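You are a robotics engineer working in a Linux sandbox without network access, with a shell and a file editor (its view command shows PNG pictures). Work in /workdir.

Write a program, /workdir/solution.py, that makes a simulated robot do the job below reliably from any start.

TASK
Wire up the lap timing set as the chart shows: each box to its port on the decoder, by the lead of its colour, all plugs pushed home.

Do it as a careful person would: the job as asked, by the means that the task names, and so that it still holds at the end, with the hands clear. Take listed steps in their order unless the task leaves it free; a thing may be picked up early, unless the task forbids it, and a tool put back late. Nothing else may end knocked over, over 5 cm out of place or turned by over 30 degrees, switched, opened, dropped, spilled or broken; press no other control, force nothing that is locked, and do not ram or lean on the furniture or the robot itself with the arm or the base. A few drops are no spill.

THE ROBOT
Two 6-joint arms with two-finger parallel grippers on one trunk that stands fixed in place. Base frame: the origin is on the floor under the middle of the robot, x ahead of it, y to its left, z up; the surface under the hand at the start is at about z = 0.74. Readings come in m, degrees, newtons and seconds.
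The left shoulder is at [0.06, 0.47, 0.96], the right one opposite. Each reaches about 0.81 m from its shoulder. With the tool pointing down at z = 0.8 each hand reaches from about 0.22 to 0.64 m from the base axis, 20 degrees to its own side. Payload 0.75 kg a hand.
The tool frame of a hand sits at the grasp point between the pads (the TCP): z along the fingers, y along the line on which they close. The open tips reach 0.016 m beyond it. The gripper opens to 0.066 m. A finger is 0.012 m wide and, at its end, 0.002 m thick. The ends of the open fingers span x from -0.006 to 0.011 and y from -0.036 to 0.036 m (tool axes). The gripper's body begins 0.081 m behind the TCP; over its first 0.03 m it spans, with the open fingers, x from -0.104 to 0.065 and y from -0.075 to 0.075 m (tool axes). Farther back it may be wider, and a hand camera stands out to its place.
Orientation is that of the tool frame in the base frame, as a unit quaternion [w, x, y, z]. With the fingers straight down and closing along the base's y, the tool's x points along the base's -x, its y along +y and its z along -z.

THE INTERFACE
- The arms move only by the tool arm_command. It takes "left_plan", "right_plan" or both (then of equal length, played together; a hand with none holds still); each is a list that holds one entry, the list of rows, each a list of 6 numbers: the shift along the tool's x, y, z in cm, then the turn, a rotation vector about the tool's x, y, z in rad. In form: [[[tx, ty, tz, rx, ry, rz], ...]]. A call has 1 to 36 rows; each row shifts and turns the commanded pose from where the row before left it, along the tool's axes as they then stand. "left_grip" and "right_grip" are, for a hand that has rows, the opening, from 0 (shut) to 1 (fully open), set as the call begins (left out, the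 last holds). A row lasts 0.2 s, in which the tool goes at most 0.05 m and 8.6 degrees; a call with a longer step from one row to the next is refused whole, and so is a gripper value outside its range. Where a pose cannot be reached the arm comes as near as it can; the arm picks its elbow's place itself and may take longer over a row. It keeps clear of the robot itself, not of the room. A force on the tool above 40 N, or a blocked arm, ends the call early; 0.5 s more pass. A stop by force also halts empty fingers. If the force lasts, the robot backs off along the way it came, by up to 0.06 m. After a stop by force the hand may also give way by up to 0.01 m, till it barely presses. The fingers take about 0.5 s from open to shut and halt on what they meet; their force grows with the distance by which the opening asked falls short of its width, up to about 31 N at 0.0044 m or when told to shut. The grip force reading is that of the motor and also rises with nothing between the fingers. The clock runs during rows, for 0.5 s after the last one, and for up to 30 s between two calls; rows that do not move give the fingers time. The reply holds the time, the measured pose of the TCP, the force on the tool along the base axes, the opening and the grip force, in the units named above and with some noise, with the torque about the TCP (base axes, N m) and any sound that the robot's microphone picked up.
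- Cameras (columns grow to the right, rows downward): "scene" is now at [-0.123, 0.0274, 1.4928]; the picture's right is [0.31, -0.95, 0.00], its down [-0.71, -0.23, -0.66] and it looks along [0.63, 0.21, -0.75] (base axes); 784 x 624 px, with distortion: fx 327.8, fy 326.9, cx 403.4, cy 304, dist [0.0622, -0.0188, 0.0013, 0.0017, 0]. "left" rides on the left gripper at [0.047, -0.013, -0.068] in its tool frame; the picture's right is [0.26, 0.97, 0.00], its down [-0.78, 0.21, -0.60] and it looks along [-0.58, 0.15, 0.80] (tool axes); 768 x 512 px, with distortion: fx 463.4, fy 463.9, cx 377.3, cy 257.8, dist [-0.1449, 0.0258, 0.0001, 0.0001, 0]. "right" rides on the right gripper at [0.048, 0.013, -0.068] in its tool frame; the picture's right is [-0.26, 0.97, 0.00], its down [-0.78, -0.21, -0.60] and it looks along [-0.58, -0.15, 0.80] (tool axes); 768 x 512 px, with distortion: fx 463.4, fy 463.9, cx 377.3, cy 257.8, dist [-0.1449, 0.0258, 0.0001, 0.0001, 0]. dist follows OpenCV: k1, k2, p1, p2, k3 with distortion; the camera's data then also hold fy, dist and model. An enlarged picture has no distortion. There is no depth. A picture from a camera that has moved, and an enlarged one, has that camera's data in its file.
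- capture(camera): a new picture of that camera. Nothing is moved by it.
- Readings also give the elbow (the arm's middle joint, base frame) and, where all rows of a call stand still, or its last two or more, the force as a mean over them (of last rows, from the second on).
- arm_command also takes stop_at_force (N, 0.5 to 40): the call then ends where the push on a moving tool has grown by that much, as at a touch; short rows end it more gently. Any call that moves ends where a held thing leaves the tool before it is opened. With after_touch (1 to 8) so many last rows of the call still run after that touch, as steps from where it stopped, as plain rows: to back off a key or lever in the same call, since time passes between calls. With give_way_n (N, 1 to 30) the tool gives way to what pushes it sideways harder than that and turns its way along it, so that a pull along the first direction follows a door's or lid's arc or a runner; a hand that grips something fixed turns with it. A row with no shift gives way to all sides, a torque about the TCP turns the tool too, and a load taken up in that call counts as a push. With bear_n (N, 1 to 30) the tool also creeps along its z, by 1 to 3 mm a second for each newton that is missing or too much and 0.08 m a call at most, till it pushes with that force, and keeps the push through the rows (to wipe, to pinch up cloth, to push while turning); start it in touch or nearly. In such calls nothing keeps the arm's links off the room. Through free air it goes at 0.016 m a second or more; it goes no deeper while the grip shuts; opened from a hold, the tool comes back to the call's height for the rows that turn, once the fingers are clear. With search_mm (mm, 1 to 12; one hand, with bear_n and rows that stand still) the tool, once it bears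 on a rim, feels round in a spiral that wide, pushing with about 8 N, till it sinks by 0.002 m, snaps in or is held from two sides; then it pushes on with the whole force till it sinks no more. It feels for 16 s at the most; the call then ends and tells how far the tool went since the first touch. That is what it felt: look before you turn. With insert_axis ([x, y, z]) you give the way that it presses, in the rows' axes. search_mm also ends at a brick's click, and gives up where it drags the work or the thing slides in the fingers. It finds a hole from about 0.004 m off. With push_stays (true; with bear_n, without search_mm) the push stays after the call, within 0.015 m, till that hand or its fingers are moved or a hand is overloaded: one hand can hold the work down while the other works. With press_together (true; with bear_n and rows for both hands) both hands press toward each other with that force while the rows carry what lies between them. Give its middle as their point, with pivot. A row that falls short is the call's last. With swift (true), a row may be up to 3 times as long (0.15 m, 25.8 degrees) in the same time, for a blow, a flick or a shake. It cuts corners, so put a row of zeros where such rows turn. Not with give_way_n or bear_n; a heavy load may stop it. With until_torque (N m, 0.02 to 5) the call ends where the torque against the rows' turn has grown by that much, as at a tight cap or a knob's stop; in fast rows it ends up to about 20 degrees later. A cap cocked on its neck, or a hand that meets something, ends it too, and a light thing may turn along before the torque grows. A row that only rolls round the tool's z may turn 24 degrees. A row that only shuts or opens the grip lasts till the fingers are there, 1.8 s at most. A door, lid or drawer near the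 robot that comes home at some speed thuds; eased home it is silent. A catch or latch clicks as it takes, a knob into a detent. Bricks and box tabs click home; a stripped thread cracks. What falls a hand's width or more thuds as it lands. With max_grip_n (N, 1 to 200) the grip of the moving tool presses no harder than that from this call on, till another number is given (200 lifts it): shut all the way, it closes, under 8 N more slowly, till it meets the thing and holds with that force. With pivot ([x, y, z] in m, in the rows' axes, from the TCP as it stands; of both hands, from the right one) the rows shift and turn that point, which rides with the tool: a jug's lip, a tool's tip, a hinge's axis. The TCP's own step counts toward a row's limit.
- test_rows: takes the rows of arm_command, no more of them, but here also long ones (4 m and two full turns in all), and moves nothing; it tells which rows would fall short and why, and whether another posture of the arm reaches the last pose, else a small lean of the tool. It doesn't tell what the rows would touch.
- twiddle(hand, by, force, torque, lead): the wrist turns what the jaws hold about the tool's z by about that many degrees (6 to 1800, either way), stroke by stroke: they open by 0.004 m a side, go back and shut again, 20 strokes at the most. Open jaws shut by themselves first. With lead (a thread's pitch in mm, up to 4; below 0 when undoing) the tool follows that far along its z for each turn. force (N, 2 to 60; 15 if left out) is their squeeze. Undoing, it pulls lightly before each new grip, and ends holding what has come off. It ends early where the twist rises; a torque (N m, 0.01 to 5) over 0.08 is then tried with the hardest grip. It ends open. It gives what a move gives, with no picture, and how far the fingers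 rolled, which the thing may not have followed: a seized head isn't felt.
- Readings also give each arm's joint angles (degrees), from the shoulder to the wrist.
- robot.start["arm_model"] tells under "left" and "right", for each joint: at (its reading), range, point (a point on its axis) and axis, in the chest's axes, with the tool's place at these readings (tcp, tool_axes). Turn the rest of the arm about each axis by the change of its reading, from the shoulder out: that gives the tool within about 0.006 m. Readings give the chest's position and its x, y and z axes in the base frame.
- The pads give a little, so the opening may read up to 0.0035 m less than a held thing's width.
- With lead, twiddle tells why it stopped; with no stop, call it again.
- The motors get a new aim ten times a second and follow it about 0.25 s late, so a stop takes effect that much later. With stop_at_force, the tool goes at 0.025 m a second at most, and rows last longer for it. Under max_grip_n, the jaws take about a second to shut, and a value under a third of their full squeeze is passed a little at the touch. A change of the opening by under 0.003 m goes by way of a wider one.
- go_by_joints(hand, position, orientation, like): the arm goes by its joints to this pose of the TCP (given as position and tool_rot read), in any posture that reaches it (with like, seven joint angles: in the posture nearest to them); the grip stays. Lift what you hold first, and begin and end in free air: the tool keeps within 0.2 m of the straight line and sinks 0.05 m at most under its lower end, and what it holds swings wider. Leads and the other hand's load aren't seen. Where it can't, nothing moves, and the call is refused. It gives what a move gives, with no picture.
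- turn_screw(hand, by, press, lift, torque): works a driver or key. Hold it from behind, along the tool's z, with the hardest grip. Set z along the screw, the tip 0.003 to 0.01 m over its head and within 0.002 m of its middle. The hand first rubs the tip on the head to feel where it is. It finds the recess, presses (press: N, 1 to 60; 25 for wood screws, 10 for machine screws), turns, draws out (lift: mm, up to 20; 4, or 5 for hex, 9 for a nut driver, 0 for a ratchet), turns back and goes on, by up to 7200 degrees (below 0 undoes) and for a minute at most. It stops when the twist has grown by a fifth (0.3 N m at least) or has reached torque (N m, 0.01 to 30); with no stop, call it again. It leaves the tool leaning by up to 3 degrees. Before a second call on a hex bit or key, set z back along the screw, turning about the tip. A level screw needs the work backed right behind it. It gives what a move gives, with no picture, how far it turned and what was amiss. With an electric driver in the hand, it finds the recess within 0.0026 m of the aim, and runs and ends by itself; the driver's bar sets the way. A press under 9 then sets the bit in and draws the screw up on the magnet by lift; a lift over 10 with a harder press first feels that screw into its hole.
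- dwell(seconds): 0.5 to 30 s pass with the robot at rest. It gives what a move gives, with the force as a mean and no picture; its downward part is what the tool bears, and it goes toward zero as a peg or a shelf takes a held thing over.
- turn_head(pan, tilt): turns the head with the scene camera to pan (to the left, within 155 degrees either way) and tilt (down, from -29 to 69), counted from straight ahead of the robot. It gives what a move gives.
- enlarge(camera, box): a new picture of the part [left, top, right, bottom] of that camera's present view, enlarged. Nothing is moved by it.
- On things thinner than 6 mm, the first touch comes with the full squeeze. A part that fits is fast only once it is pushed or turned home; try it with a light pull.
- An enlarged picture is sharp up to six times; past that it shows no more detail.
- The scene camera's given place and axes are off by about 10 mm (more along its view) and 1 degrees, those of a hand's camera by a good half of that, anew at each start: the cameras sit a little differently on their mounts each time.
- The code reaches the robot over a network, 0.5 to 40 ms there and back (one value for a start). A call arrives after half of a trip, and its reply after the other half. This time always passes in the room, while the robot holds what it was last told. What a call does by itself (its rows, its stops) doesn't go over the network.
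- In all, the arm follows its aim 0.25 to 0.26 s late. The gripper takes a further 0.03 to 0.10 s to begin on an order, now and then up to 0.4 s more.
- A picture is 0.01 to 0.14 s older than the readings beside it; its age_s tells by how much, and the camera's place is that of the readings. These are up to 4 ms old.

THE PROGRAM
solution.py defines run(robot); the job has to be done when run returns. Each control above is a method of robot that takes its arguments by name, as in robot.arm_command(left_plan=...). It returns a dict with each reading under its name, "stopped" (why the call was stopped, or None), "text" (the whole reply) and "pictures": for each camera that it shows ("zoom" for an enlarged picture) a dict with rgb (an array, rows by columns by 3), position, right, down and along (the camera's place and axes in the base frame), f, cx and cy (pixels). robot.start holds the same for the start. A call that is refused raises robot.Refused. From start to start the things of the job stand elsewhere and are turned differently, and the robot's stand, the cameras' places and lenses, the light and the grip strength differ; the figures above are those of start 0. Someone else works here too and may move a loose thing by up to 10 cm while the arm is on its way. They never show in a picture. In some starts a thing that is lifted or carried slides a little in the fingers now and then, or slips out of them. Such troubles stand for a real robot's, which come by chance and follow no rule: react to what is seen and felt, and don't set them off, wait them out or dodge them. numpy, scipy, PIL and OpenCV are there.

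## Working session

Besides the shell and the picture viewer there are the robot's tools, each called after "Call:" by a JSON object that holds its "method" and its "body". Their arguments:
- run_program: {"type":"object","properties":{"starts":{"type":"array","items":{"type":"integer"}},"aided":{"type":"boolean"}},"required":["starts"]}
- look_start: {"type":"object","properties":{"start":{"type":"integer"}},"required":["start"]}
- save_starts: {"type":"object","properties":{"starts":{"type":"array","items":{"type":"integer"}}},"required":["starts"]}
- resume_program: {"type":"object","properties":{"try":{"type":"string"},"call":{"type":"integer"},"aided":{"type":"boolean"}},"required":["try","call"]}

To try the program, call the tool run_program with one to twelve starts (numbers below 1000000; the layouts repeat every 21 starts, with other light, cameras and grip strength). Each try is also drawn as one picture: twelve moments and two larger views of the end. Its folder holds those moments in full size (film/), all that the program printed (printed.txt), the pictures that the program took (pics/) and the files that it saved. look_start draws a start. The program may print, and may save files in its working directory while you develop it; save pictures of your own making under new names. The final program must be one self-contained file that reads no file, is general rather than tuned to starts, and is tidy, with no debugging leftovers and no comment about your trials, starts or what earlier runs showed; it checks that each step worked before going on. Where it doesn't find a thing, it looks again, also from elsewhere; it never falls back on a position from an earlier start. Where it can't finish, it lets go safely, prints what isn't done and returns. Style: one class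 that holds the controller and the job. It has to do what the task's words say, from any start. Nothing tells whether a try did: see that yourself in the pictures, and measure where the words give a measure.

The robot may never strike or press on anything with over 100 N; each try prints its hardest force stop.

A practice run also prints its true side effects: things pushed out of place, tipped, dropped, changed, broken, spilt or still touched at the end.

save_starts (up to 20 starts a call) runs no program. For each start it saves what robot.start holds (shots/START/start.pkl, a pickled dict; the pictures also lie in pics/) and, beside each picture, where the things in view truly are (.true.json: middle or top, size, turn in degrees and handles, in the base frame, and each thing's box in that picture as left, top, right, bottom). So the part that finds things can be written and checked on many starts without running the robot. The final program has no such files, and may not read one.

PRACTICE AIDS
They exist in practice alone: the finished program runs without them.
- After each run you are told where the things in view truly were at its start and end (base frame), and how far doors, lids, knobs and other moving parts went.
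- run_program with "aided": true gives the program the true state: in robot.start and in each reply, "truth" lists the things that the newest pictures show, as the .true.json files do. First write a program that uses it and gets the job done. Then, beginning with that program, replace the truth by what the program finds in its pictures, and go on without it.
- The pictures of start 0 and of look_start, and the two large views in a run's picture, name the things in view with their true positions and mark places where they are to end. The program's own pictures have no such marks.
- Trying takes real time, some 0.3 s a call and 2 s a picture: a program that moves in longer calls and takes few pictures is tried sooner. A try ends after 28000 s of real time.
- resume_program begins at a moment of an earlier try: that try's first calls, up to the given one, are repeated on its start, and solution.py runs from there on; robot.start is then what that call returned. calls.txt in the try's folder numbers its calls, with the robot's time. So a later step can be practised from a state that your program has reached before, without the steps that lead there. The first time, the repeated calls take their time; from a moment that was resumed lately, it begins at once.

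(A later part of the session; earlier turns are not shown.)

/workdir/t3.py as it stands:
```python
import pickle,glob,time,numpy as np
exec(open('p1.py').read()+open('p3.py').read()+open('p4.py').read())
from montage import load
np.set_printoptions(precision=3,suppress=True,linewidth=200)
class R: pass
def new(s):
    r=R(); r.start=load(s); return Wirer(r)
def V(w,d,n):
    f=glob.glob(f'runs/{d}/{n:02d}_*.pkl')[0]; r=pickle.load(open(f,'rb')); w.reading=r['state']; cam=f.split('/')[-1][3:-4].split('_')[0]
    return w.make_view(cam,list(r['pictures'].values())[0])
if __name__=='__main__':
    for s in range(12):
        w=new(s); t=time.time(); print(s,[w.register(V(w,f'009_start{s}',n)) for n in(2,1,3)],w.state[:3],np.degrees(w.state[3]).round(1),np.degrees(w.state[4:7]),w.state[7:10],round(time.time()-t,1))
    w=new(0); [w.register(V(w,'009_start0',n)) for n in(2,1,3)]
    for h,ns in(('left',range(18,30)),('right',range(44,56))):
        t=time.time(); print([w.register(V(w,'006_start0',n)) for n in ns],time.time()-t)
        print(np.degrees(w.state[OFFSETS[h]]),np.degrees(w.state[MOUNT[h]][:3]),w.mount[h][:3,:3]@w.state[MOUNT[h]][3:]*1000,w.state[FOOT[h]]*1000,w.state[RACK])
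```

```bash
cd /workdir; cat p3.py; cat dev.py
```

```text
class Wirer:
    def __init__(self, robot):
        self.robot = robot
        self.reading = robot.start
        self.chain = {hand: arm_chain(robot.start["arm_model"][hand], robot.start["chest position"]) for hand in HANDS}
        self.mount = {}
        self.state = np.r_[0.55, -0.02, 0.74 + PORT_HEIGHT, np.zeros(len(SPREAD) - 3)]
        self.cov = np.diag(SPREAD ** 2)
        self.words, self.details = front_marks()
        self.fingers_seen = dict.fromkeys(HANDS, 0)
        self.command = {hand: self.tcp(hand) for hand in HANDS}
        self.aim = {hand: self.joints(hand) for hand in HANDS}
        self.friction = {hand: USUAL_FRICTION.copy() for hand in HANDS}
        self.open_ports = list(PORTS)
        self.setbacks = dict.fromkeys(PORTS, 0)
        self.head, self.overview = None, []  # the head camera's whole view, and its latest enlarged ones
        self.held = None  # the pose in the tool's frame of the plug that the working hand holds

    # ---- calibration ----

    @staticmethod
    def given_pose(picture):
        axes = np.transpose([picture["right"], picture["down"], picture["along"]])
        return pose_of(Rotation.from_matrix(axes).as_matrix(), picture["position"])

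    def tcp(self, hand):
        """The tool's pose as the motors read it."""
        axes = Rotation.from_quat(self.reading[hand + "_tool_rot"], scalar_first=True).as_matrix()
        return pose_of(axes, self.reading[hand + "_position"])

    def joints(self, hand):
        """The joint readings, sharpened by the TCP's position, which is given more finely."""
        rounded = np.radians(self.reading[hand + "_joint angles"])[self.chain[hand]["turning"]]
        return place_tcp(self.chain[hand], self.reading[hand + "_position"], rounded)

    def make_view(self, camera, picture):
        grey = np.log(cv2.cvtColor(np.ascontiguousarray(picture["rgb"]), cv2.COLOR_RGB2GRAY).astype(np.float32) + 15)
        view = dict(picture, camera=camera, pose=self.given_pose(picture), grey=cv2.GaussianBlur(grey - grey.mean(), (0, 0), 0.7))
        view["paint"], view["fingers"] = paint_maps(picture["rgb"]), []
        if camera in HANDS:
            self.forget_local(camera)
            view["gap"], view["joints"] = self.reading[camera + "_finger_gap"], self.joints(camera)
            on_tool = inverse(forward(self.chain[camera], view["joints"])) @ view["pose"]
            view["rest"] = on_tool @ inverse(self.mount.setdefault(camera, on_tool))
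            to_camera = inverse(self.camera_in_tool(camera, self.state))
            view["fingers"] = [hull_of(view, to_camera, mark["solid"]) for mark in finger_marks(view["gap"])]
        return view

    def forget_local(self, hand):
        local = LOCAL[hand]
        self.state[local] = self.cov[local, :] = self.cov[:, local] = 0
        self.cov[local, local] = np.diag(LOCAL_SPREAD ** 2)

    def rack(self, state=None):
        x, y, z, yaw = (self.state if state is None else state)[RACK]
        return pose_of(turn(yaw * UP), (x, y, z))

    def tool_pose(self, hand, joints, rest, state):
        """Where the tool truly is at these joint readings; rest is what their rounding hides."""
        pose = forward(self.chain[hand], joints + state[OFFSETS[hand]]) @ rest @ twist(state[LOCAL[hand]])
        return pose_of(at=state[FOOT[hand]]) @ pose

    def tool(self, hand):
        return self.tool_pose(hand, self.joints(hand), np.eye(4), self.state)

    def camera_in_tool(self, hand, state):
        return self.mount[hand] @ twist(state[MOUNT[hand]])

    def camera_pose(self, view, state=None):
        state, camera = self.state if state is None else state, view["camera"]
        if camera not in HANDS:
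            return view["pose"] @ twist(state[HEAD])
        return self.tool_pose(camera, view["joints"], view["rest"], state) @ self.camera_in_tool(camera, state)

    def sight(self, view, marks, to_camera, state, cov, least):
        """The marks that show where the given belief allows them, each as (score, centre, pixel)."""
        centres = np.array([mark["centre"] for mark in marks])
        _, jacobian = slopes(lambda values: project(view, carry(to_camera(values), centres)), state)
        spread = np.sqrt(np.einsum("ij,jk,ik->i", jacobian, cov, jacobian)).reshape(-1, 2)
        pose, found = to_camera(state), []
        for mark, reach in zip(marks, np.minimum(3 * spread + 4, 400).astype(int)):
            pixel, score = match(view, mark, pose, reach)
            if score > least:
                found.append((score, mark["centre"], pixel))
        return found

    def weigh(self, view, found, to_camera, slack, start=None):
        """The belief after these sightings, which may be off by slack (m), and how many of them agree with it."""
        centres, pixels = (np.array([entry[index] for entry in found]) for index in (1, 2))
        noise = np.hypot(0.25, slack * view["f"] / carry(to_camera(self.state), centres)[:, 2])
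        state, cov, misfit = fuse(lambda values: project(view, carry(to_camera(values), centres)),
                                  pixels, noise, self.state, self.cov, start, rounds=2)
        return state, cov, int((misfit < 3).sum())

    def register(self, view):
        """Refines the calibration by the labels and ports in a view; returns how many marks bore it out."""
        def to_camera(state):
            return inverse(self.camera_pose(view, state)) @ self.rack(state)
        words = sorted(self.sight(view, self.words, to_camera, self.state, self.cov, 0.45), key=lambda entry: -entry[0])
        best = (self.state, self.cov, 0)
        for seed in [[word] for word in words[:4]] or [[]]:
            state, cov, agreeing = self.weigh(view, seed, to_camera, 0.001) if seed else best
            for marks, least, slack in ((self.words, 0.5, 0.001), (self.details, 0.6, 0.0003), (self.details, 0.7, 0.0001)):
                found = self.sight(view, marks, to_camera, state, cov, least)
                state, cov, agreeing = self.weigh(view, found, to_camera, slack, state) if found else (state, cov, 0)
            if agreeing > best[2]:
                best = (state, cov, agreeing)
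            if agreeing >= 8:
                break
        if best[2] < (3 if np.trace(self.cov[RACK, RACK]) < 1e-3 else 8):
            return 0
        self.state, self.cov = best[:2]
        return best[2]

    def register_fingers(self, view):
        """Ties a hand's camera to its fingertips."""
        hand = view["camera"]

        def to_camera(state):
            return inverse(self.camera_in_tool(hand, state))
        state, cov = self.state, self.cov
        for least in (0.75, 0.85):
            found = self.sight(view, finger_marks(view["gap"]), to_camera, state, cov + np.diag(SPREAD ** 2) * 0.01, least)
            if len(found) < 2:
                return
            state, cov, agreeing = self.weigh(view, found, to_camera, 0.0002, state)
        if agreeing == 2:
            self.state, self.cov = state, cov
            self.fingers_seen[hand] += 1

    # ---- finding plugs ----

    def lying(self, colour, x, y, yaw):
        """The pose of a plug that lies on the table there."""
        return pose_of(turn(yaw * UP), (x, y, self.state[RACK][2] - PORT_HEIGHT + BODIES[colour][1] / 2))

    def find_plugs(self, view, colours, near, reach):
        """The plugs that lie within reach (m, in x and y) of a place, best first."""
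        step = 0.001
        low = np.subtract(near[:2], reach) - 0.04
        x, y = np.meshgrid(*(np.arange(start, start + 2 * span + 0.08, step) for start, span in zip(low, reach)))
        grid = np.stack([x, y, np.full_like(x, self.state[RACK][2] - PORT_HEIGHT + 0.007)], -1)
        pixels = project(view, carry(inverse(self.camera_pose(view)), grid))
        usable = within(view, pixels) & (carry(inverse(self.rack()), grid)[..., 0] < -0.006)
        maps = {name: sample(image, pixels) * usable.astype(np.float32) for name, image in view["paint"].items()}
        zones = ((None, patch((-0.014, 0.014), (-0.005, 0.005)), 1.0),
                 (None, np.vstack([patch((-0.012, 0.012), side) for side in ((-0.014, -0.012), (0.012, 0.014))]), -0.5),
                 (None, patch((0.021, 0.025), (-0.006, 0.006)), -0.3),
                 (None, patch((-0.024, -0.02), (-0.006, 0.006)), -0.3),
                 ("black", patch((-0.024, -0.018), (-0.002, 0.002)), 0.3),
                 (None, patch((-0.036, -0.03), (-0.004, 0.004)), 0.4))
        yaws, slides = (values.ravel() for values in np.meshgrid(np.radians(np.arange(-180, 180, 4)), np.arange(-8, 9, 2) * step))
        ahead = np.c_[np.cos(yaws), np.sin(yaws)]
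        bases = np.stack([ahead, ahead[:, ::-1] * (-1, 1)], 1)
        plugs = []
        for colour in colours:
            thick = cv2.GaussianBlur(maps[colour], (0, 0), 5.5)
            for row, column in np.argwhere((thick > 0.45) & (thick == cv2.dilate(thick, np.ones((15, 15), np.uint8))))[:40]:
                centres = np.array([x[row, column], y[row, column]]) + ahead * slides[:, None]
                scores = sum(weight * sample(maps[name or colour], (centres[:, None] + points @ bases - low) / step).mean(1)
                             for name, points, weight in zones)
                best = scores.argmax()
                if scores[best] > 0.65 and (np.abs(centres[best] - near[:2]) < reach).all():
                    plugs.append(dict(colour=colour, score=scores[best], pose=self.lying(colour, *centres[best], yaws[best])))
        return distinct(plugs)
"""Development wrapper: logs calls, keeps views, prints short traces."""
import pickle, time, traceback
import numpy as np, cv2
SRC=''.join(open('/workdir/'+f).read() for f in('p1.py','p3.py','p4.py'))
exec(compile(SRC,'core','exec'))
np.set_printoptions(precision=1,suppress=True,linewidth=200)
class Spy:
    def __init__(s,r,log): s.r=r; s.start=r.start; s.Refused=r.Refused; s.n=0; s.log=log; s.truth=None
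    def __getattr__(s,name):
        def f(**kw):
            rep=getattr(s.r,name)(**kw); s.n+=1
            if rep.get('truth'): s.truth=rep['truth']
            s.log.append(dict(n=s.n,call=name,kw=kw,rep={k:v for k,v in rep.items() if k!='pictures'}))
            return rep
        return f
class Dev(Wirer):
    def __init__(s,robot):
        s.log=[]; s.lines=open('trace.txt','w'); s.views=[]
        super().__init__(Spy(robot,s.log))
    def t(s,*a): print(s.robot.n,*a,file=s.lines,flush=True)
    def make_view(s,camera,picture):
        v=super().make_view(camera,picture)
        s.views.append(dict(n=s.robot.n,camera=camera,meta={k:x for k,x in picture.items() if k!='rgb'},reading={k:x for k,x in s.reading.items() if k not in('pictures','truth')},state=s.state.copy(),cov=s.cov.copy(),held=s.held,open=list(s.open_ports),truth=s.robot.truth))
        cv2.imwrite(f'v{s.robot.n:03d}.jpg',picture['rgb'][...,::-1],[1,96]); return v
    def look(s,hand):
        v=super().look(hand); s.t('  look marks',v['marks']); return v
    def drive(s,hand,goals,**o):
        q0=s.joints(hand); fr=s.friction[hand].copy()
        try: super().drive(hand,goals,**o)
        finally:
            q=s.joints(hand); ch=s.chain[hand]; A,B=forward(ch,q),forward(ch,goals[-1])
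            s.log[-1].update(hand=hand,q0=q0,goals=goals,q=q,aim=s.aim[hand].copy(),fr=fr)
            s.t('    drive',hand[0],np.round(B[:3,3]*1000).astype(int),'err',(A-B)[:3,3]*1000,'rot %.1f'%np.degrees(np.linalg.norm(untwist(inverse(B)@A)[:3])),'q',np.round(np.degrees(q)).astype(int),'dq',np.degrees(q-goals[-1])[3:],'F',s.reading[hand+'_wrist_force'],s.reading['stopped'] or '')
    def spot_plug(s,view,plug,reach):
        p=super().spot_plug(view,plug,reach); s.t('  spot',p['pose'][:3,3]*1000,'yaw %.0f pitch %.0f'%(np.degrees(yaw_of(p['pose'])),np.degrees(np.arcsin(p['pose'][2,0]))),s.true(p['colour'],p['pose'])); return p
    def true(s,c,pose):
        T=[t for t in s.robot.truth or [] if t['name']==c+' plug']
        if not T: return ''
        cen=carry(pose,((LEADS[c]['pin'][0]-.01)/2,0,0)); t=min(T,key=lambda t:np.linalg.norm(cen-t['centre']))
        return 'TRUTH err %s yaw %.0f tilt %s'%((cen-t['centre'])*1000,(t['yaw']+270)%360-180,t.get('tilt'))
    def measure_held(s,hand,colour,reach):
        b=s.held; v,share=super().measure_held(hand,colour,reach); d=untwist(inverse(b)@s.held)
        s.t('  held share %.2f'%share,np.degrees(d[:3]),d[3:]*1000,'gap',v['gap'],s.true(colour,s.tool(hand)@s.held)); return v,share
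    def hooked(s,view,colour):
        h=super().hooked(view,colour)
        if h: s.t('  HOOKED'); s.events.append('hook')
        return h
    def grip(s,hand,gap):
        g=super().grip(hand,gap); s.t('  grip',gap,g); return g
    def push_home(s,hand,port,search):
        tip=lambda:(carry(inverse(s.rack())@s.tool(hand)@s.held,(tip_of(port[0]),0,0))-(0,LEADS[port[0]][port[1]],0))*1000
        a=tip(); n=s.robot.n; ok=super().push_home(hand,port,search)
        s.t('  push',ok,'tip',a,'->',tip(),[(l['rep'].get('heard'),(l['rep']['stopped'] or '')[30:75]) for l in s.log[n:]])
        if not ok: s.events.append('miss')
        return ok
    def loose_plugs(s):
        P=super().loose_plugs(); s.t('SURVEY',[v['marks'] for v in s.overview],' '.join('%s(%d,%d,%d|%.1f)'%(p['colour'][0],*(p['pose'][:2,3]*1000),np.degrees(yaw_of(p['pose'])),p['score']) for p in sorted(P,key=lambda p:-p['pose'][1,3]))); return P
    def choose_shift(s,plug,port):
        r=super().choose_shift(plug,port); s.t('SHIFT',r[0],np.degrees(r[1:3]),r[3][:2,3]*1000,np.degrees(yaw_of(r[3]))); return r
    def work(s,plug,port,hand):
        s.events=[]; n=s.robot.n; s.t('JOB',port,hand,plug['pose'][:2,3]*1000,round(np.degrees(yaw_of(plug['pose']))))
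        super().work(plug,port,hand); s.brief.append(f"{n}:{port[0][0]}{port[1][0]}{(hand or 'shift')[0].upper()}{'' if port not in s.open_ports else '!'}{''.join('+'+e for e in s.events)}")
    def prepare(s):
        super().prepare(); s.t('RACK',s.state[:3]*1000,np.degrees(s.state[3]),s.fingers_seen,[np.degrees(s.state[OFFSETS[h]]) for h in HANDS])
    def go(s,what=None):
        s.brief=[]; s.events=[]; t0=time.process_time()
        try: (what or Dev.run)(s)
        except Exception: print(traceback.format_exc()[-700:]); s.t(traceback.format_exc())
        finally:
            print(' '.join(s.brief),'| calls',s.robot.n,'cpu %.0f'%(time.process_time()-t0)); s.t('BRIEF',' '.join(s.brief))
            pickle.dump(dict(log=s.log,views=s.views,start={k:v for k,v in s.robot.start.items()},state=s.state),open('log.pkl','wb'))
```

```bash
cd /workdir; sed -n 1,330p p4.py
```

```text
    # ---- moving ----

    def joints_for(self, hand, pose, near):
        """The joint readings at which the tool truly has a pose; None where that is out of reach."""
        read = shifted(pose, *-self.state[FOOT[hand]]) @ inverse(twist(self.state[LOCAL[hand]]))
        joints = posture(self.chain[hand], read, near)
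        return None if joints is None else joints - self.state[OFFSETS[hand]]

    def goal(self, hand, pose, near):
        """The joint readings for a pose, or for as near to its orientation as the wrist goes."""
        chain, joints = self.chain[hand], self.joints_for(hand, pose, near)
        if joints is None:
            raise Setback(f"the {hand} arm cannot reach {np.round(pose[:3, 3], 2)}")
        return place_tcp(chain, forward(chain, joints)[:3, 3], joints.clip(*(chain["limits"] + (0.02, -0.02)).T))

    def ease(self, hand, *poses, near=USUAL_JOINTS):
        """How far the arm stays from its limits on a short way through these poses; below zero if it cannot go it."""
        chain, least = self.chain[hand], np.inf
        if max(carry(inverse(self.rack()) @ pose, GRIPPER)[:, 0].max() for pose in poses) > -0.002:
            return -1.0
        for index, pose in enumerate(poses):
            joints = self.joints_for(hand, pose, near)
            if joints is None or (carry(forward(chain, joints), GRIPPER)[:, ::2] < STAND).all(1).any():
                return -1.0
            change, near = joints - near, joints
            if abs(change[3] + change[5]) > 2.6 or index and np.abs(change).max() > 2.2:
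                return -1.0
            least = min(least, margin(chain, joints))
        return least

    def send(self, hand, rows, **options):
        """One arm command. Returns why it fell short, if it did."""
        self.reading = self.robot.arm_command(**{hand + "_plan": [np.array(rows, float).tolist()]}, **options)
        trouble = self.reading["stopped"] or "out of reach" in self.reading["text"] and "fell short of its way"
        if trouble:
            self.command[hand], self.aim[hand] = self.tcp(hand), self.joints(hand)
        return trouble

    def grip(self, hand, gap):
        self.send(hand, np.zeros((3, 6)), **{hand + "_grip": gap / FULL_GAP})
        return self.reading[hand + "_finger_gap"]

    def rows_to(self, hand, aim, least=1):
        """Rows that take the arm's aim to other joint angles."""
        self.aim[hand] = aim.clip(*(self.chain[hand]["limits"] + (0.005, -0.005)).T)
        pose, rows = forward(self.chain[hand], self.aim[hand]), []
        step = untwist(inverse(self.command[hand]) @ pose)
        for left in range(int(max(np.linalg.norm(step[:3]) / 0.14, np.linalg.norm(step[3:]) / 0.047)) + least, 0, -1):
            step = untwist(inverse(self.command[hand]) @ pose) / left
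            self.command[hand] = self.command[hand] @ twist(step)
            rows.append(np.r_[100 * step[3:], step[:3]])
        return rows

    def drive(self, hand, goals, **options):
        """Leads the arm through joint goals.

        The aim runs ahead of each big joint by what sag and friction swallow; each move sharpens that guess."""
        joints, (sag, play) = self.joints(hand), self.friction[hand]
        lag, sense, rows = (self.aim[hand] - joints)[:3], np.zeros(3), []
        for goal in goals:
            for station in waypoints(self.chain[hand], joints, goal, 0.04 if self.held is None else 0.025):
                step, joints = (station - joints)[:3], station
                sense = np.where(np.abs(step) > 0.001, np.sign(step), sense)
                lag = np.where(np.abs(step) > 0.001, sag + play * sense, lag)
                rows += self.rows_to(hand, station + np.r_[lag, 0, 0, 0])
        for first in range(0, len(rows), 35):
            trouble = self.send(hand, rows[first:first + 35] + [np.zeros(6)], **options)
            if trouble:
                raise Setback(f"the {hand} arm: {trouble}")
        surprise = ((self.aim[hand] - self.joints(hand))[:3] - sag - play * sense).clip(-0.015, 0.015) * np.abs(sense)
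        sag += (0.9 if len(rows) > 3 else 0.55) * surprise
        play += (0.0 if len(rows) > 3 else 0.3) * surprise * sense
        sag[:] = sag.clip(USUAL_FRICTION[0] - 0.03, USUAL_FRICTION[0] + 0.03)
        play[:] = play.clip(0.4 * USUAL_FRICTION[1], 1.6 * USUAL_FRICTION[1])

    def move(self, hand, *poses, **options):
        """Takes the tool through true poses."""
        goals = [self.joints(hand)]
        for pose in poses:
            goals.append(self.goal(hand, pose, goals[-1]))
        self.drive(hand, goals[1:], **options)

    def correction(self, hand, pose, point, gain=1.0):
        """Joint angles that take a point of the tool from where it has got to on to where a pose has it,
        and the point's levers about the big joints."""
        joints = self.joints(hand)
        wrist = self.goal(hand, pose, joints)[3:]
        tool = self.tool_pose(hand, joints + np.r_[0, 0, 0, wrist - self.aim[hand][3:]], np.eye(4), self.state)
        jacobian = forward(self.chain[hand], joints, True)[1][:, :3]
        lever = jacobian[3:] + np.cross(jacobian[:3].T, tool[:3, :3] @ point).T
        return np.r_[joints[:3] + gain * np.linalg.solve(lever, carry(pose, point) - carry(tool, point)), wrist], lever

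    def settle(self, hand, pose, point, tolerance, tries):
        """Nudges the arm until a point of the tool is where a pose has it, within a tolerance for each axis."""
        for _ in range(tries):
            if (np.abs(carry(pose, point) - carry(self.tool(hand), point)) < tolerance).all():
                return
            self.drive(hand, [self.correction(hand, pose, point, 0.9)[0]])

    def cruising(self, pose):
        """The pose at the height for travel, and so far from the fronts that the hand may turn."""
        depth = carry(inverse(self.rack()), pose[:3, 3])[0]
        return shifted(pose, x=min(0, -0.08 - depth), z=max(0, CRUISE - pose[2, 3]))

    def fly(self, hand, pose, near=USUAL_JOINTS, **options):
        """Up, across and down to a pose, which is reached in the posture most like near."""
        here, goal = self.tool(hand), self.goal(hand, pose, near)
        way = [self.goal(hand, self.cruising(here), self.joints(hand)), self.goal(hand, self.cruising(pose), goal)]
        self.drive(hand, way + [goal], **options)

    def park(self, hand):
        """Takes the hand out of the head camera's view and sets its wrist and its commanded pose right."""
        outward, chain = OUTWARD[hand], self.chain[hand]
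        pose = pose_of(tool_axes(0.35 * outward, TILT), np.multiply(PARK, (1, outward, 1)))
        joints = posture(chain, pose, USUAL_JOINTS)
        with suppress(Setback):
            self.drive(hand, [place_tcp(chain, self.cruising(self.tool(hand))[:3, 3], self.joints(hand)), joints])
        with suppress(self.robot.Refused):
            turned = Rotation.from_matrix(pose[:3, :3]).as_quat(scalar_first=True)
            self.reading = self.robot.go_by_joints(hand=hand, position=pose[:3, 3].tolist(), orientation=turned.tolist(),
                                                   like=np.insert(np.degrees(joints), 2, 0).tolist())
            self.command[hand], self.aim[hand] = (self.tcp(hand), self.joints(hand)) if self.reading["stopped"] else (pose, joints)

    # ---- looking ----

    def look(self, hand):
        view = self.make_view(hand, self.robot.capture(camera=hand)["pictures"][hand])
        if self.fingers_seen[hand] < 2 and view["gap"] > 0.02:
            self.register_fingers(view)
        view["marks"] = self.register(view)
        return view

    def aim_head(self, pan, tilt):
        self.reading = self.robot.turn_head(pan=pan, tilt=tilt)
        self.head = self.make_view("scene", self.robot.capture(camera="scene")["pictures"]["scene"])

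    def survey(self):
        """Three enlarged pictures from the head that cover the table and the fronts."""
        self.overview = []
        for middle in (0.0, 0.36, -0.36):
            y = self.state[RACK][1] + middle
            corners = np.array([(x, y + side, z) for x, z in ((0.23, 0.74), (0.60, 0.83)) for side in (-0.2, 0.2)])
            pixels = project(self.head, carry(inverse(self.head["pose"]), corners))
            size = np.array(self.head["rgb"].shape[1::-1])
            half = size * (np.ptp(pixels, axis=0) / size).max() / 2
            centre = ((pixels.min(0) + pixels.max(0)) / 2).clip(half, size - half)
            box = np.r_[centre - half, centre + half].astype(int).tolist()
            view = self.make_view("scene", self.robot.enlarge(camera="scene", box=box)["pictures"]["zoom"])
            view["middle"], view["marks"] = (0.38, y), self.register(view)
            self.overview.append(view)

    def scout(self):
        """Pictures of the whole table from the hands."""
        views = []
        for hand, outward in OUTWARD.items():
            for x, y in ((0.42, 0.42), (0.42, 0.24), (0.40, 0.06), (0.28, 0.06), (0.28, 0.24), (0.34, 0.55)):
                with suppress(Setback):
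                    self.fly(hand, pose_of(tool_axes(0, TILT), (x, outward * y, 0.95)), **{hand + "_grip": 1.0})
                    views.append(dict(self.look(hand), middle=(x + 0.03, outward * y)))
            self.park(hand)
        return views

    def calibrate(self, hand):
        """Shows the hand's camera the labels from many sides; tells whether it has seen enough."""
        outward, good = OUTWARD[hand], 0
        for x, y, z, yaw, tilt in ((-0.09, 0.20, 0.10, 0, 45), (-0.12, 0.08, 0.13, 0, 62), (-0.12, 0.30, 0.13, 15, 62),
                                   (-0.10, 0.24, 0.09, -35, 55), (-0.10, 0.16, 0.09, 20, 50), (-0.06, 0.34, 0.05, 10, 42),
                                   (-0.06, 0.10, 0.05, -10, 42)):
            pose = self.rack() @ pose_of(tool_axes(np.radians(outward * yaw), np.radians(tilt)), (x, outward * y, z))
            if self.ease(hand, pose) > 0.03 and (good or z > 0.08):
                with suppress(Setback):
                    self.drive(hand, [self.goal(hand, pose, USUAL_JOINTS)], **{hand + "_grip": 0.45})
                    good += self.look(hand)["marks"] > 0
        self.park(hand)
        return good >= 3 and self.fingers_seen[hand] > 0

    def loose_plugs(self, views):
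        """The plugs that are seen lying, as many of each colour as it has open ports."""
        wanted = [colour for colour, _ in self.open_ports]
        colours = [colour for colour in LEADS if colour in wanted]
        found = distinct([plug for view in views for plug in self.find_plugs(view, colours, view["middle"], (0.18, 0.21))])
        return [plug for colour in colours for plug in [plug for plug in found if plug["colour"] == colour][:wanted.count(colour)]]

    def spot_plug(self, view, plug, reach):
        """The plug as a hand's picture shows it, within reach of where it was thought to lie."""
        colour, to_camera, options = plug["colour"], inverse(self.camera_pose(view)), []
        for found in self.find_plugs(view, [colour], plug["pose"][:3, 3], (reach, reach))[:4]:
            shift, share = fit_plug(view, to_camera @ found["pose"], colour, ON_TABLE, 14)
            pose = found["pose"] @ twist(shift)
            if share > 0.3:
                merit = found["score"] + share - 6 * distance(pose, plug["pose"]) + 0.2 * pose[:3, 0] @ plug["pose"][:3, 0]
                options.append((merit, dict(plug, pose=pose)))
        if not options:
            raise Setback("the plug is not where it was seen")
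        return max(options, key=lambda option: option[0])[1]

    def measure_held(self, hand, colour):
        """Takes a picture of the held plug and updates its pose in the hand. Tells whether the plug sits well,
        and whether a cable lies over it."""
        self.check_held(hand, colour)
        view = self.look(hand)
        to_camera = inverse(self.camera_in_tool(hand, self.state))
        shift, share = max((fit_plug(view, to_camera @ self.held, colour, IN_HAND, reach) for reach in (20, 50)),
                           key=lambda fit: fit[1])
        hooked = len(overlaid(view, to_camera @ self.held @ twist(shift * (share > 0.4)), colour)) > 1
        if share > 0.5:
            self.held = self.held @ twist(shift - shift.clip(-FIT_NOISE, FIT_NOISE))
        return share > 0.5, hooked

    def check_held(self, hand, colour):
        if self.reading[hand + "_finger_gap"] < BODIES[colour][1] - 0.005:
            self.held = None
            raise Setback("the plug has slipped out of the fingers")

    # ---- planning ----

    def seat(self, port, roll=0.0, gap=0.0):
        """A plug's pose when it is home in a port, or this far short of it."""
        colour, side = port
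        return self.rack() @ pose_of(turn((roll, 0, 0)), (-BODY_LENGTH / 2 - gap, LEADS[colour][side], 0))

    def level(self, plug):
        """A lying plug's pose without its pitch, and on the table unless it clearly lies higher."""
        pose = self.lying(plug["colour"], *plug["pose"][:2, 3], yaw_of(plug["pose"]))
        return shifted(pose, z=max(0, plug["pose"][2, 3] - pose[2, 3] - 0.001))

    def choose_roll(self, hand, port, grasp):
        """The easiest roll of the hand about a plug that goes into a port, as (cost, roll); None if there is none."""
        options = []
        for roll in np.radians((0,) if port[0] == "blue" else (0, 10, -10, 20, -20)):
            gate = LEADS[port[0]]["pin"][0] + GATE
            ease = self.ease(hand, self.seat(port, roll) @ grasp, self.seat(port, roll, gate) @ grasp)
            if ease > 0.05:
                options.append((0.15 * abs(roll) + max(0, 0.2 - ease), roll))
            if ease > 0.2:
                break
        return min(options, default=None)

    def choose_skew(self, hand, plug, style=USUAL_STYLE, least=0.04):
        """The easiest turn of the hand against a lying plug, as (cost, skew); None if there is none.
        The plug follows it as the fingers shut."""
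        (tilt, flip, near), options = style, []
        for skew in np.radians((0, 7, -7, 14, -14, 22, -22, 30, -30, 38, -38)):
            tool = self.level(plug) @ grasp_of(plug["colour"], tilt, -0.002, flip + skew)
            ease = self.ease(hand, tool, shifted(tool, z=HOVER), near=near)
            if ease > least:
                options.append((0.3 * abs(skew) + max(0, 0.14 - ease), flip + skew))
            if ease > 0.14:
                break
        return min(options, default=None)

    def shade(self, port, pose):
        """How likely the cable from a port, once it is plugged, will lie along a plug with this pose."""
        depth, aside = -(inverse(self.seat(port)) @ pose)[:2, 3]
        return np.exp(-0.5 * (aside / (0.014 + 0.12 * depth)) ** 2) * np.interp(depth, (0.10, 0.18), (1.0, 0.4))

    def pairings(self, plugs):
        """Which plug may go to which port. The left plug of a lead takes the left port, so that no loop forms."""
        pairs = []
        for plug in plugs:
            ports = sorted((port for port in self.open_ports if port[0] == plug["colour"]), key=lambda port: LEADS[port[0]][port[1]])
            for other in plugs:
                if other["colour"] == plug["colour"] and other is not plug:
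                    ahead = plug["pose"][:3, 0] + other["pose"][:3, 0] + (0.3, 0, 0)
                    ports = [ports[int(np.cross(ahead, (plug["pose"] - other["pose"])[:3, 3])[2] > 0)]]
            pairs += [(plug, port) for port in ports if self.setbacks[port] < PATIENCE]
        return pairs

    def choose_job(self, plugs):
        """The next plug, its port and the hand that takes it there; no hand if it has to be set aside first."""
        jobs = []
        for plug, port in self.pairings(plugs):
            way = (self.seat(port) - plug["pose"])[1, 3]
            cost, cover = abs(way) + 0.2 * self.setbacks[port], 0.0
            for other in plugs:
                across = (other["pose"] - plug["pose"])[1, 3]
                if other["colour"] == plug["colour"] and across * way > 0 and abs(way) > abs(across):
                    cost += 0.4
                if other is not plug:
                    cover += 0.7 * self.shade(port, other["pose"])
            takers = [(cost + cover + roll[0] + skew[0], plug, port, hand) for hand in HANDS
                      for roll in [self.choose_roll(hand, port, grasp_of(port[0]))] if roll
                      for skew in [self.choose_skew(hand, plug)] if skew]
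            jobs += takers
            if not takers or any(self.shade(other, plug["pose"]) > 0.5 for other in self.open_ports if other != port):
                jobs.append((cost + 0.55, plug, port, None))
        return min(jobs, key=lambda job: job[0])[1:] if jobs else None

    def clutter(self, pose, colour):
        """How much of any lead the head has seen around a place on the table."""
        view = min(self.overview, key=lambda view: abs(view["middle"][1] - pose[1, 3]))
        points = np.insert(patch((-0.04, tip_of(colour) + 0.005), (-0.022, 0.022)), 2, 0, axis=1)
        return paint_at(view, inverse(self.camera_pose(view)) @ pose, points, LEADS).mean()

    def choose_spot(self, pose, port, holds):
        """Where to lay the plug that has this pose, and by which of the holds: each is a hand, its joint angles and its
        pose in the plug's frame. The spot is clear, and if it can be, one from which the plug may go to its port."""
        colour, yaw = port[0], yaw_of(pose)
        spots = [self.lying(colour, self.state[RACK][0] - back, pose[1, 3] + aside, turned)
                 for back in (0.07, 0.10, 0.13, 0.16) for aside in np.arange(-0.42, 0.43, 0.03)
                 for turned in (-0.5, 0.0, 0.5) + ((yaw / 2, yaw) if abs(yaw) > 1.2 else ())]

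        def cost(spot):
            way = np.linalg.norm((spot - pose)[:2, 3])
            return (max(way, 0.2 - 2.5 * way) + 0.5 * distance(spot, self.seat(port)) + 2 * self.clutter(spot, colour)
                    + 0.15 * sum(self.shade(other, spot) for other in self.open_ports if other != port)
                    + 0.08 * abs(yaw_of(spot)) + 0.05 * abs(yaw_of(spot) - yaw))
        spots.sort(key=cost)
        takers = [hand for hand in HANDS if self.choose_roll(hand, port, grasp_of(colour))]

        def takeable(spot):
            tools = [shifted(spot @ grasp_of(colour, skew=skew), -0.008, aside) for skew in (-0.1, 0.1) for aside in (-0.012, 0.012)]
            return any(all(self.ease(taker, tool) > 0.05 for tool in tools) for taker in takers)
        for spot in chain_of(filter(takeable, spots), spots):
            for hold in holds:
                hand, near, grasp = hold
                if self.ease(hand, shifted(spot @ grasp, z=0.03), spot @ grasp, near=near) > 0.04:
                    return spot, hold
        raise Setback("there is no place to lay the plug")

    def choose_mover(self, plug, port):
        """The hand and the style of grasp that can set a plug aside."""
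        options = []
        for hand in HANDS:
            for style in STYLES:
                tilt, flip, near = style
                if skew := self.choose_skew(hand, plug, style):
                    joints = self.joints_for(hand, self.level(plug) @ grasp_of(port[0], tilt, skew=skew[1]), near)
                    options.append((skew[0] + 0.1 * (TILT - tilt), (hand, joints, grasp_of(port[0], tilt, skew=flip)), style))
```

```bash
cd /workdir; sed -n 331,640p p4.py; cat fake.py; cat rp.py; cat vv.py
```

```text
        options.sort(key=lambda option: option[0])
        chosen = self.choose_spot(plug["pose"], port, [hold for _, hold, _ in options])[1]
        return next((hold[0], style) for _, hold, style in options if hold is chosen)

    # ---- taking and laying plugs ----

    def grasp(self, hand, plug, style, along):
        """The tool's pose for taking a lying plug, and the order for the fingers' opening."""
        skew = self.choose_skew(hand, plug, style, least=0.0)
        if not skew:
            raise Setback(f"the plug lies out of the {hand} hand's reach")
        gap = (BODIES[plug["colour"]][0] + 0.014 * abs(np.sin(skew[1]))) / abs(np.cos(skew[1])) + 0.011
        return self.level(plug) @ grasp_of(plug["colour"], style[0], along, skew[1]), {hand + "_grip": gap / FULL_GAP}

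    def pick(self, hand, plug, style=USUAL_STYLE):
        """Homes in on a lying plug, grasps it where no cable is in the way, and lifts it."""
        colour = plug["colour"]
        tool, opening = self.grasp(hand, plug, style, -0.002)
        self.fly(hand, shifted(tool, z=HOVER), style[2], **opening)
        plug = self.spot_plug(self.look(hand), plug, 0.025)
        tool, opening = self.grasp(hand, plug, style, -0.002)
        self.move(hand, shifted(tool, z=CLOSE_LOOK), **opening)
        view = self.look(hand)
        plug = self.spot_plug(view, plug, 0.015)
        to_camera = inverse(self.camera_pose(view)) @ plug["pose"]
        along = min((-0.002, -0.005, 0.001, -0.008),
                    key=lambda along: round(flanks(view, to_camera, (along - 0.012, along + 0.006)).sum() / 0.003))
        tool, opening = self.grasp(hand, plug, style, along)
        self.move(hand, shifted(tool, z=0.014), **opening)
        self.settle(hand, shifted(tool, z=0.014), FINGERTIPS, (0.002, 0.002, 0.005), 2)
        firm = self.shut_on(hand, colour, tool)
        if not firm:
            self.send(hand, np.zeros((2, 6)), **opening)
            if not self.shut_on(hand, colour, shifted(tool, z=0.0035)):
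                raise Setback("the fingers do not shut on the plug alone")
        tool = self.tool(hand)
        self.held = between_pads(inverse(tool) @ self.level(plug))
        self.lift(hand, colour, (overlaid(view, to_camera, colour) > along + 0.004).sum() > 1)
        sitting, hooked = self.measure_held(hand, colour)
        if hooked:
            self.shed(hand)
            sitting, hooked = self.measure_held(hand, colour)
        if hooked or not sitting or not firm:
            raise Setback("a cable hangs on the plug" if hooked else "the plug does not sit well in the fingers")

    def shut_on(self, hand, colour, tool):
        """Shuts the fingers at a pose; tells whether what they hold is as wide as the plug."""
        self.move(hand, tool)
        self.settle(hand, tool, FINGERTIPS, (0.003, 0.003, 0.0015), 3)
        return abs(self.grip(hand, 0.0) - BODIES[colour][0] + 0.0013) < 0.0016

    def lift(self, hand, colour, covered):
        """Lifts the grasped plug; if it is covered, it is first drawn out from under the cable."""
        tool = shifted(self.tool(hand), z=0.004)
        back = (tool @ self.held)[:3, 0] * (-1, -1, 0) * (tip_of(colour) + 0.02) * covered
        way = next(([tool, shifted(tool, *share * back)] for share in (1.0, 0.7, 0.4)
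                    if covered and self.ease(hand, shifted(tool, *share * back), near=self.joints(hand)) > 0), [tool])
        self.move(hand, *way, shifted(way[-1], z=HOVER))

    def shed(self, hand):
        """Dips the held plug's tip and draws it back, so that what hangs on it slides off."""
        tool = self.cruising(self.tool(hand))
        plug = tool @ self.held
        dipped = pose_of(turn(0.45 * plug[:3, 1]) @ tool[:3, :3], tool[:3, 3] - 0.08 * plug[:3, 0] * (1, 1, 0))
        if self.ease(hand, dipped, near=self.joints(hand)) > -0.2:
            self.move(hand, tool, dipped, pose_of(tool[:3, :3], dipped[:3, 3]))

    def set_aside(self, hand, port):
        """Lays the held plug on a clear spot, drawing it forward so that its cable trails behind."""
        self.check_held(hand, port[0])
        near = self.joints(hand)
        spot, _ = self.choose_spot(self.tool(hand) @ self.held, port, [(hand, near, inverse(self.held))])
        tool = shifted(spot @ inverse(self.held), z=0.001)
        behind = shifted(tool, *spot[:3, 0] * -0.04 + 0.03 * UP)
        self.fly(hand, behind if self.ease(hand, behind, tool, near=near) > 0 else shifted(tool, z=0.03), near)
        self.move(hand, shifted(tool, z=0.008))
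        self.settle(hand, tool, FINGERTIPS, (0.006, 0.006, 0.002), 2)
        self.let_go(hand)

    def let_go(self, hand):
        """Opens the fingers and draws them back along themselves."""
        self.held = None
        self.grip(hand, 0.027)
        tool = self.tool(hand)
        self.move(hand, shifted(tool, *-0.03 * tool[:3, 2] + 0.01 * UP))

    # ---- plugging in ----

    def offering(self, port, roll, place):
        """The tool's pose that has the held plug's tip at a place, counted from a port's mouth in the rack's axes."""
        return shifted(self.seat(port, roll, LEADS[port[0]]["pin"][0]), *self.rack()[:3, :3] @ place) @ inverse(self.held)

    def tip(self, hand, port):
        """Where the held plug's tip is, counted likewise."""
        return carry(inverse(self.seat(port)) @ self.tool(hand) @ self.held, (tip_of(port[0]), 0, 0)) - (BODY_LENGTH / 2, 0, 0)

    def press(self, hand, port, roll, place, force):
        """Leads the tip a short step on to a place, and lets it lean with a force (N). Returns where it has got to.

        The arm is ten times stiffer along itself than across, so the force is made joint by joint."""
        goal, lever = self.correction(hand, self.offering(port, roll, place), carry(self.held, (tip_of(port[0]), 0, 0)))
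        sag, play = self.friction[hand]
        lag = sag + play * ((goal - self.joints(hand))[:3] / 0.001).clip(-1, 1) + (self.rack()[:3, :3] @ force) @ lever / STIFFNESS
        self.send(hand, self.rows_to(hand, goal + np.r_[lag, 0, 0, 0], least=2) + [np.zeros(6)])
        self.check_held(hand, port[0])
        return self.tip(hand, port)

    def feel(self, hand, port, roll, height):
        """Wipes the tip lightly across the port. Returns the depth at which it met the front, or None if it did not catch."""
        outward, point = OUTWARD[hand], carry(self.held, (tip_of(port[0]), 0, 0))
        aside = 0.0012 * outward
        self.move(hand, self.offering(port, roll, (-0.010, aside, height)))
        for depth, tries in ((-0.0065, 1), (-0.0035, 3)):
            self.settle(hand, self.offering(port, roll, (depth, aside, height)), point, (0.0018, 0.002, 0.0013), tries)
        tip = self.press(hand, port, roll, (0, aside, height), (3, 0, 0))
        touch, aside = tip[0], tip[1]
        for step in range(8):
            before, aside = tip, outward * (min(outward * tip[1], outward * aside) - 0.0012)
            tip = self.press(hand, port, roll, (tip[0] + 0.001, aside, height), (6, -1.8 * outward, 0))
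            if step == 0 and abs(tip[1]) > 0.0015:
                touch = tip[0]
            if tip[0] - touch > 0.001 or outward * (before[1] - tip[1]) < 0.0004 and abs(tip[1]) < 0.0025:
                return touch
            if outward * tip[1] < -0.0035:
                break
        return None

    def push_home(self, hand, port, roll, touch):
        """Pushes the plug on, harder where it sticks, and eases off again; tells whether it has snapped home."""
        pin, tip, force, snapped = LEADS[port[0]]["pin"][0], self.tip(hand, port), 9, False
        for _ in range(40):
            before, step = tip, 0.002 if touch + 0.002 < tip[0] < pin - 0.014 else 0.001
            tip = self.press(hand, port, roll, tip + (step, 0, 0), (force, 0, 0))
            snapped = "snap" in self.reading.get("heard", "")
            force += 3 * (tip[0] - before[0] < 0.0005)
            if snapped or force > (24 if tip[0] - touch > 0.0015 else 15):
                break
        if snapped:
            tip = self.press(hand, port, roll, tip + (0.0005, 0, 0), (12, 0, 0))
        self.press(hand, port, roll, tip, (0, 0, 0))
        return snapped

    def withdraw(self, hand, port, roll):
        """Draws the held plug straight out of a port."""
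        tip = self.tip(hand, port)
        for _ in range(20):
            if tip[0] < 0:
                break
            tip = self.press(hand, port, roll, tip - (0.0025, 0, 0), (-6 * (tip[0] > 0.005), 0, 0))
        self.move(hand, self.offering(port, roll, (-0.010, *tip[1:])), self.offering(port, roll, (-GATE, 0, 0.012)))

    def plug_in(self, hand, port):
        """Carries the held plug to a port and pushes it home."""
        easiest = self.choose_roll(hand, port, inverse(self.held))
        if not easiest:
            raise Setback(f"the {hand} hand cannot bring the plug to its port")
        roll = easiest[1]
        self.fly(hand, self.offering(port, roll, (-GATE, 0, 0.012)))
        for height in (0.0003, 0.0003, -0.002, 0.0025, -0.0035, 0.004):
            if self.measure_held(hand, port[0])[1]:
                raise Setback("a cable hangs on the plug")
            if carry(inverse(self.held), FINGER)[:, 0].max() > BODY_LENGTH / 2 - 0.0015:
                raise Setback("the plug has slid in the fingers")
            touch = self.feel(hand, port, roll, height)
            if touch is not None and self.push_home(hand, port, roll, touch):
                self.open_ports.remove(port)
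                return self.let_go(hand)
            self.withdraw(hand, port, roll)
        raise Setback("the plug does not go into its port")

    # ---- checking the ports ----

    def shortfall(self, hand, port, roll):
        """Looks at a port from above. Returns how far the plug in it is from home; None if there is no plug."""
        colour, pin = port[0], LEADS[port[0]]["pin"][0]
        tool = shifted(self.seat(port) @ grasp_of(colour, along=-0.008), z=0.045)
        if distance(self.tool(hand), tool) > 0.2:
            self.fly(hand, tool, **{hand + "_grip": 0.6})
        else:
            self.move(hand, tool, **{hand + "_grip": 0.6})
        view, fits = self.look(hand), []
        for gap in np.arange(0, pin, 0.005):
            to_camera = inverse(self.camera_pose(view)) @ self.seat(port, gap=gap)
            shift, share = fit_plug(view, to_camera, colour, IN_PORT, 14)
            boot = np.insert(patch((-0.023, -0.017), (-0.002, 0.002), 0.001), 2, 0.003, axis=1)
            fits.append((share + paint_at(view, to_camera @ twist(shift), boot, ["black"]).mean(), gap - shift[3]))
        merit, gap = max(fits)
        return gap if merit > 1.0 else None

    def reseat(self, hand, port, roll, gap):
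        """Takes hold of a plug that sticks in its port and pushes it home."""
        plug = self.seat(port, roll, gap)
        tool = plug @ grasp_of(port[0], along=-0.004)
        above = shifted(tool, *-0.02 * tool[:3, 2])
        self.move(hand, above, **{hand + "_grip": 0.028 / FULL_GAP})
        self.settle(hand, above, FINGERTIPS, (0.003, 0.002, 0.003), 2)
        self.move(hand, tool)
        self.settle(hand, tool, FINGERTIPS, (0.002, 0.001, 0.002), 3)
        self.grip(hand, 0.0)
        self.held = between_pads(inverse(self.tool(hand)) @ plug)
        try:
            self.push_home(hand, port, roll, 0.0)
        finally:
            self.let_go(hand)

    def inspect(self):
        """Looks at every port closely, pushes home what is not, and notes which ports are still open."""
        rolls = {port: {hand: roll for hand in HANDS if (roll := self.choose_roll(hand, port, grasp_of(port[0])))} for port in PORTS}
        for hand in HANDS:
            ports = [port for port in PORTS if rolls[port] and min(rolls[port], key=rolls[port].get) == hand]
            for port in sorted(ports, key=lambda port: -OUTWARD[hand] * LEADS[port[0]][port[1]]):
                with suppress(Setback):
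                    gap = self.shortfall(hand, port, rolls[port][hand][1])
                    if gap is not None and gap > HOME:
                        self.reseat(hand, port, rolls[port][hand][1], gap)
                        gap = self.shortfall(hand, port, rolls[port][hand][1])
                    self.open_ports = [other for other in self.open_ports if other != port]
                    if gap is None or gap > HOME:
                        self.open_ports.append(port)
            self.park(hand)

    # ---- the job ----

    def prepare(self):
        """Finds the rack and calibrates the cameras and the arms on it."""
        for hand in HANDS:
            self.park(hand)
        for pan, tilt in ((0.0, 48.0), (10.0, 42.0), (-10.0, 54.0)):
            self.aim_head(pan, tilt)
            self.survey()
            if any(view["marks"] for view in self.overview):
                break
        else:
            raise Setback("the decoder is not to be seen")
        for hand in HANDS:
            if not (self.calibrate(hand) or self.calibrate(hand)):
                raise Setback(f"the {hand} camera does not make out the labels")

    def work(self, plug, port, hand):
        """Takes one plug to its port, or sets it aside. Whatever happens, the hand ends empty and parked."""
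        try:
            if hand:
                self.pick(hand, plug)
                self.plug_in(hand, port)
            else:
                self.setbacks[port] += 1
                hand, style = self.choose_mover(plug, port)
                self.pick(hand, plug, style)
                self.set_aside(hand, port)
        except Setback as setback:
            print(f"{port[0]} lead, {port[1]} end: {setback}")
            self.setbacks[port] += 1
            if hand:
                self.give_up(hand, port)
        if hand:
            self.park(hand)

    def give_up(self, hand, port):
        """Lays down what the hand still holds, and opens it."""
        for _ in range(2):
            with suppress(Setback):
                if self.held is not None:
                    return self.set_aside(hand, port)
        with suppress(Setback):
            self.let_go(hand)

    def wire(self):
        """Goes on plugging as long as a port is open and a plug for it is to be found."""
        while self.open_ports:
            self.survey()
            job = self.choose_job(self.loose_plugs(self.overview)) or self.choose_job(self.loose_plugs(self.scout()))
            if not job:
                return
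            self.work(*job)

    def run(self):
        try:
            self.prepare()
            for _ in range(3):
                self.wire()
                self.inspect()
                if not self.open_ports:
                    break
        except Setback as setback:
            print(f"Stopping: {setback}")
        for colour, side in self.open_ports:
            print(f"Not done: the {colour} lead is not plugged home in the {side}.")


def run(robot):
    Wirer(robot).run()
# kinematic stand-in for a quick smoke test of motion code
from t3 import *
exec(open('p1.py').read()+open('p3.py').read()+open('p4.py').read())
w=new(0); w.state,w.cov=pickle.load(open('w0.pkl','rb'))
for h in HANDS:
    for p in w.open_ports: print(h,p,w.choose_roll(h,p,grasp_of(p[0])))
w.overview=[]
for n,m in((2,0),(1,.36),(3,-.36)):
    v=V(w,'009_start0',n); v['middle']=m; w.overview.append(v)
t=time.time(); P=w.loose_plugs(); print(len(P),time.time()-t); j=w.choose_job(P); print(j,time.time()-t)
p=[p for p in P if p['colour']=='white' and p['pose'][1,3]>.05][0]; print(w.choose_shift(p,('white','box')),time.time()-t)
# replay helper: w,V=replay('10_0'); v=V(n) sets state as it was before view n
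from t3 import *
np.set_printoptions(precision=2,suppress=True,linewidth=200)
def replay(name):
    r_,s_=name.split('_'); d=f'runs/{int(r_):03d}_start{s_}'; D=pickle.load(open(d+'/log.pkl','rb')); r=R(); r.start=D['start']; w=Wirer(r); w.D=D
    w.views={v['n']:v for v in D['views']}
    def V(n,reg=False):
        m=w.views[n]; w.reading=m['reading']; w.state=m['state'].copy(); w.cov=m['cov'].copy(); w.held=m['held']; w.open_ports=list(m['open']); w.truth=m['truth']
        v=w.make_view(m['camera'],dict(m['meta'],rgb=np.ascontiguousarray(cv2.imread(f'{d}/v{n:03d}.jpg')[...,::-1])))
        if reg: v['marks']=w.register(v)
        return v
    return w,V
# python3 vv.py run cols width n n n ...  -> view/a.png ; a "run:n" item switches run
import sys,cv2,glob,numpy as np
from mont import mont
run,cols,w=sys.argv[1],int(sys.argv[2]),int(sys.argv[3]); ims=[]
for a in sys.argv[4:]:
    if ':' in a: run,a=a.split(':')
    r,s=run.split('_'); im=cv2.imread(f'runs/{int(r):03d}_start{s}/v{int(a):03d}.jpg'); im=((im/255.)**.8*255).astype(np.uint8)
    cv2.putText(im,f'{run}:{a}',(5,28),0,1,(255,0,255),2); ims.append(im)
mont(ims,'view/a.png',cols,w)
```

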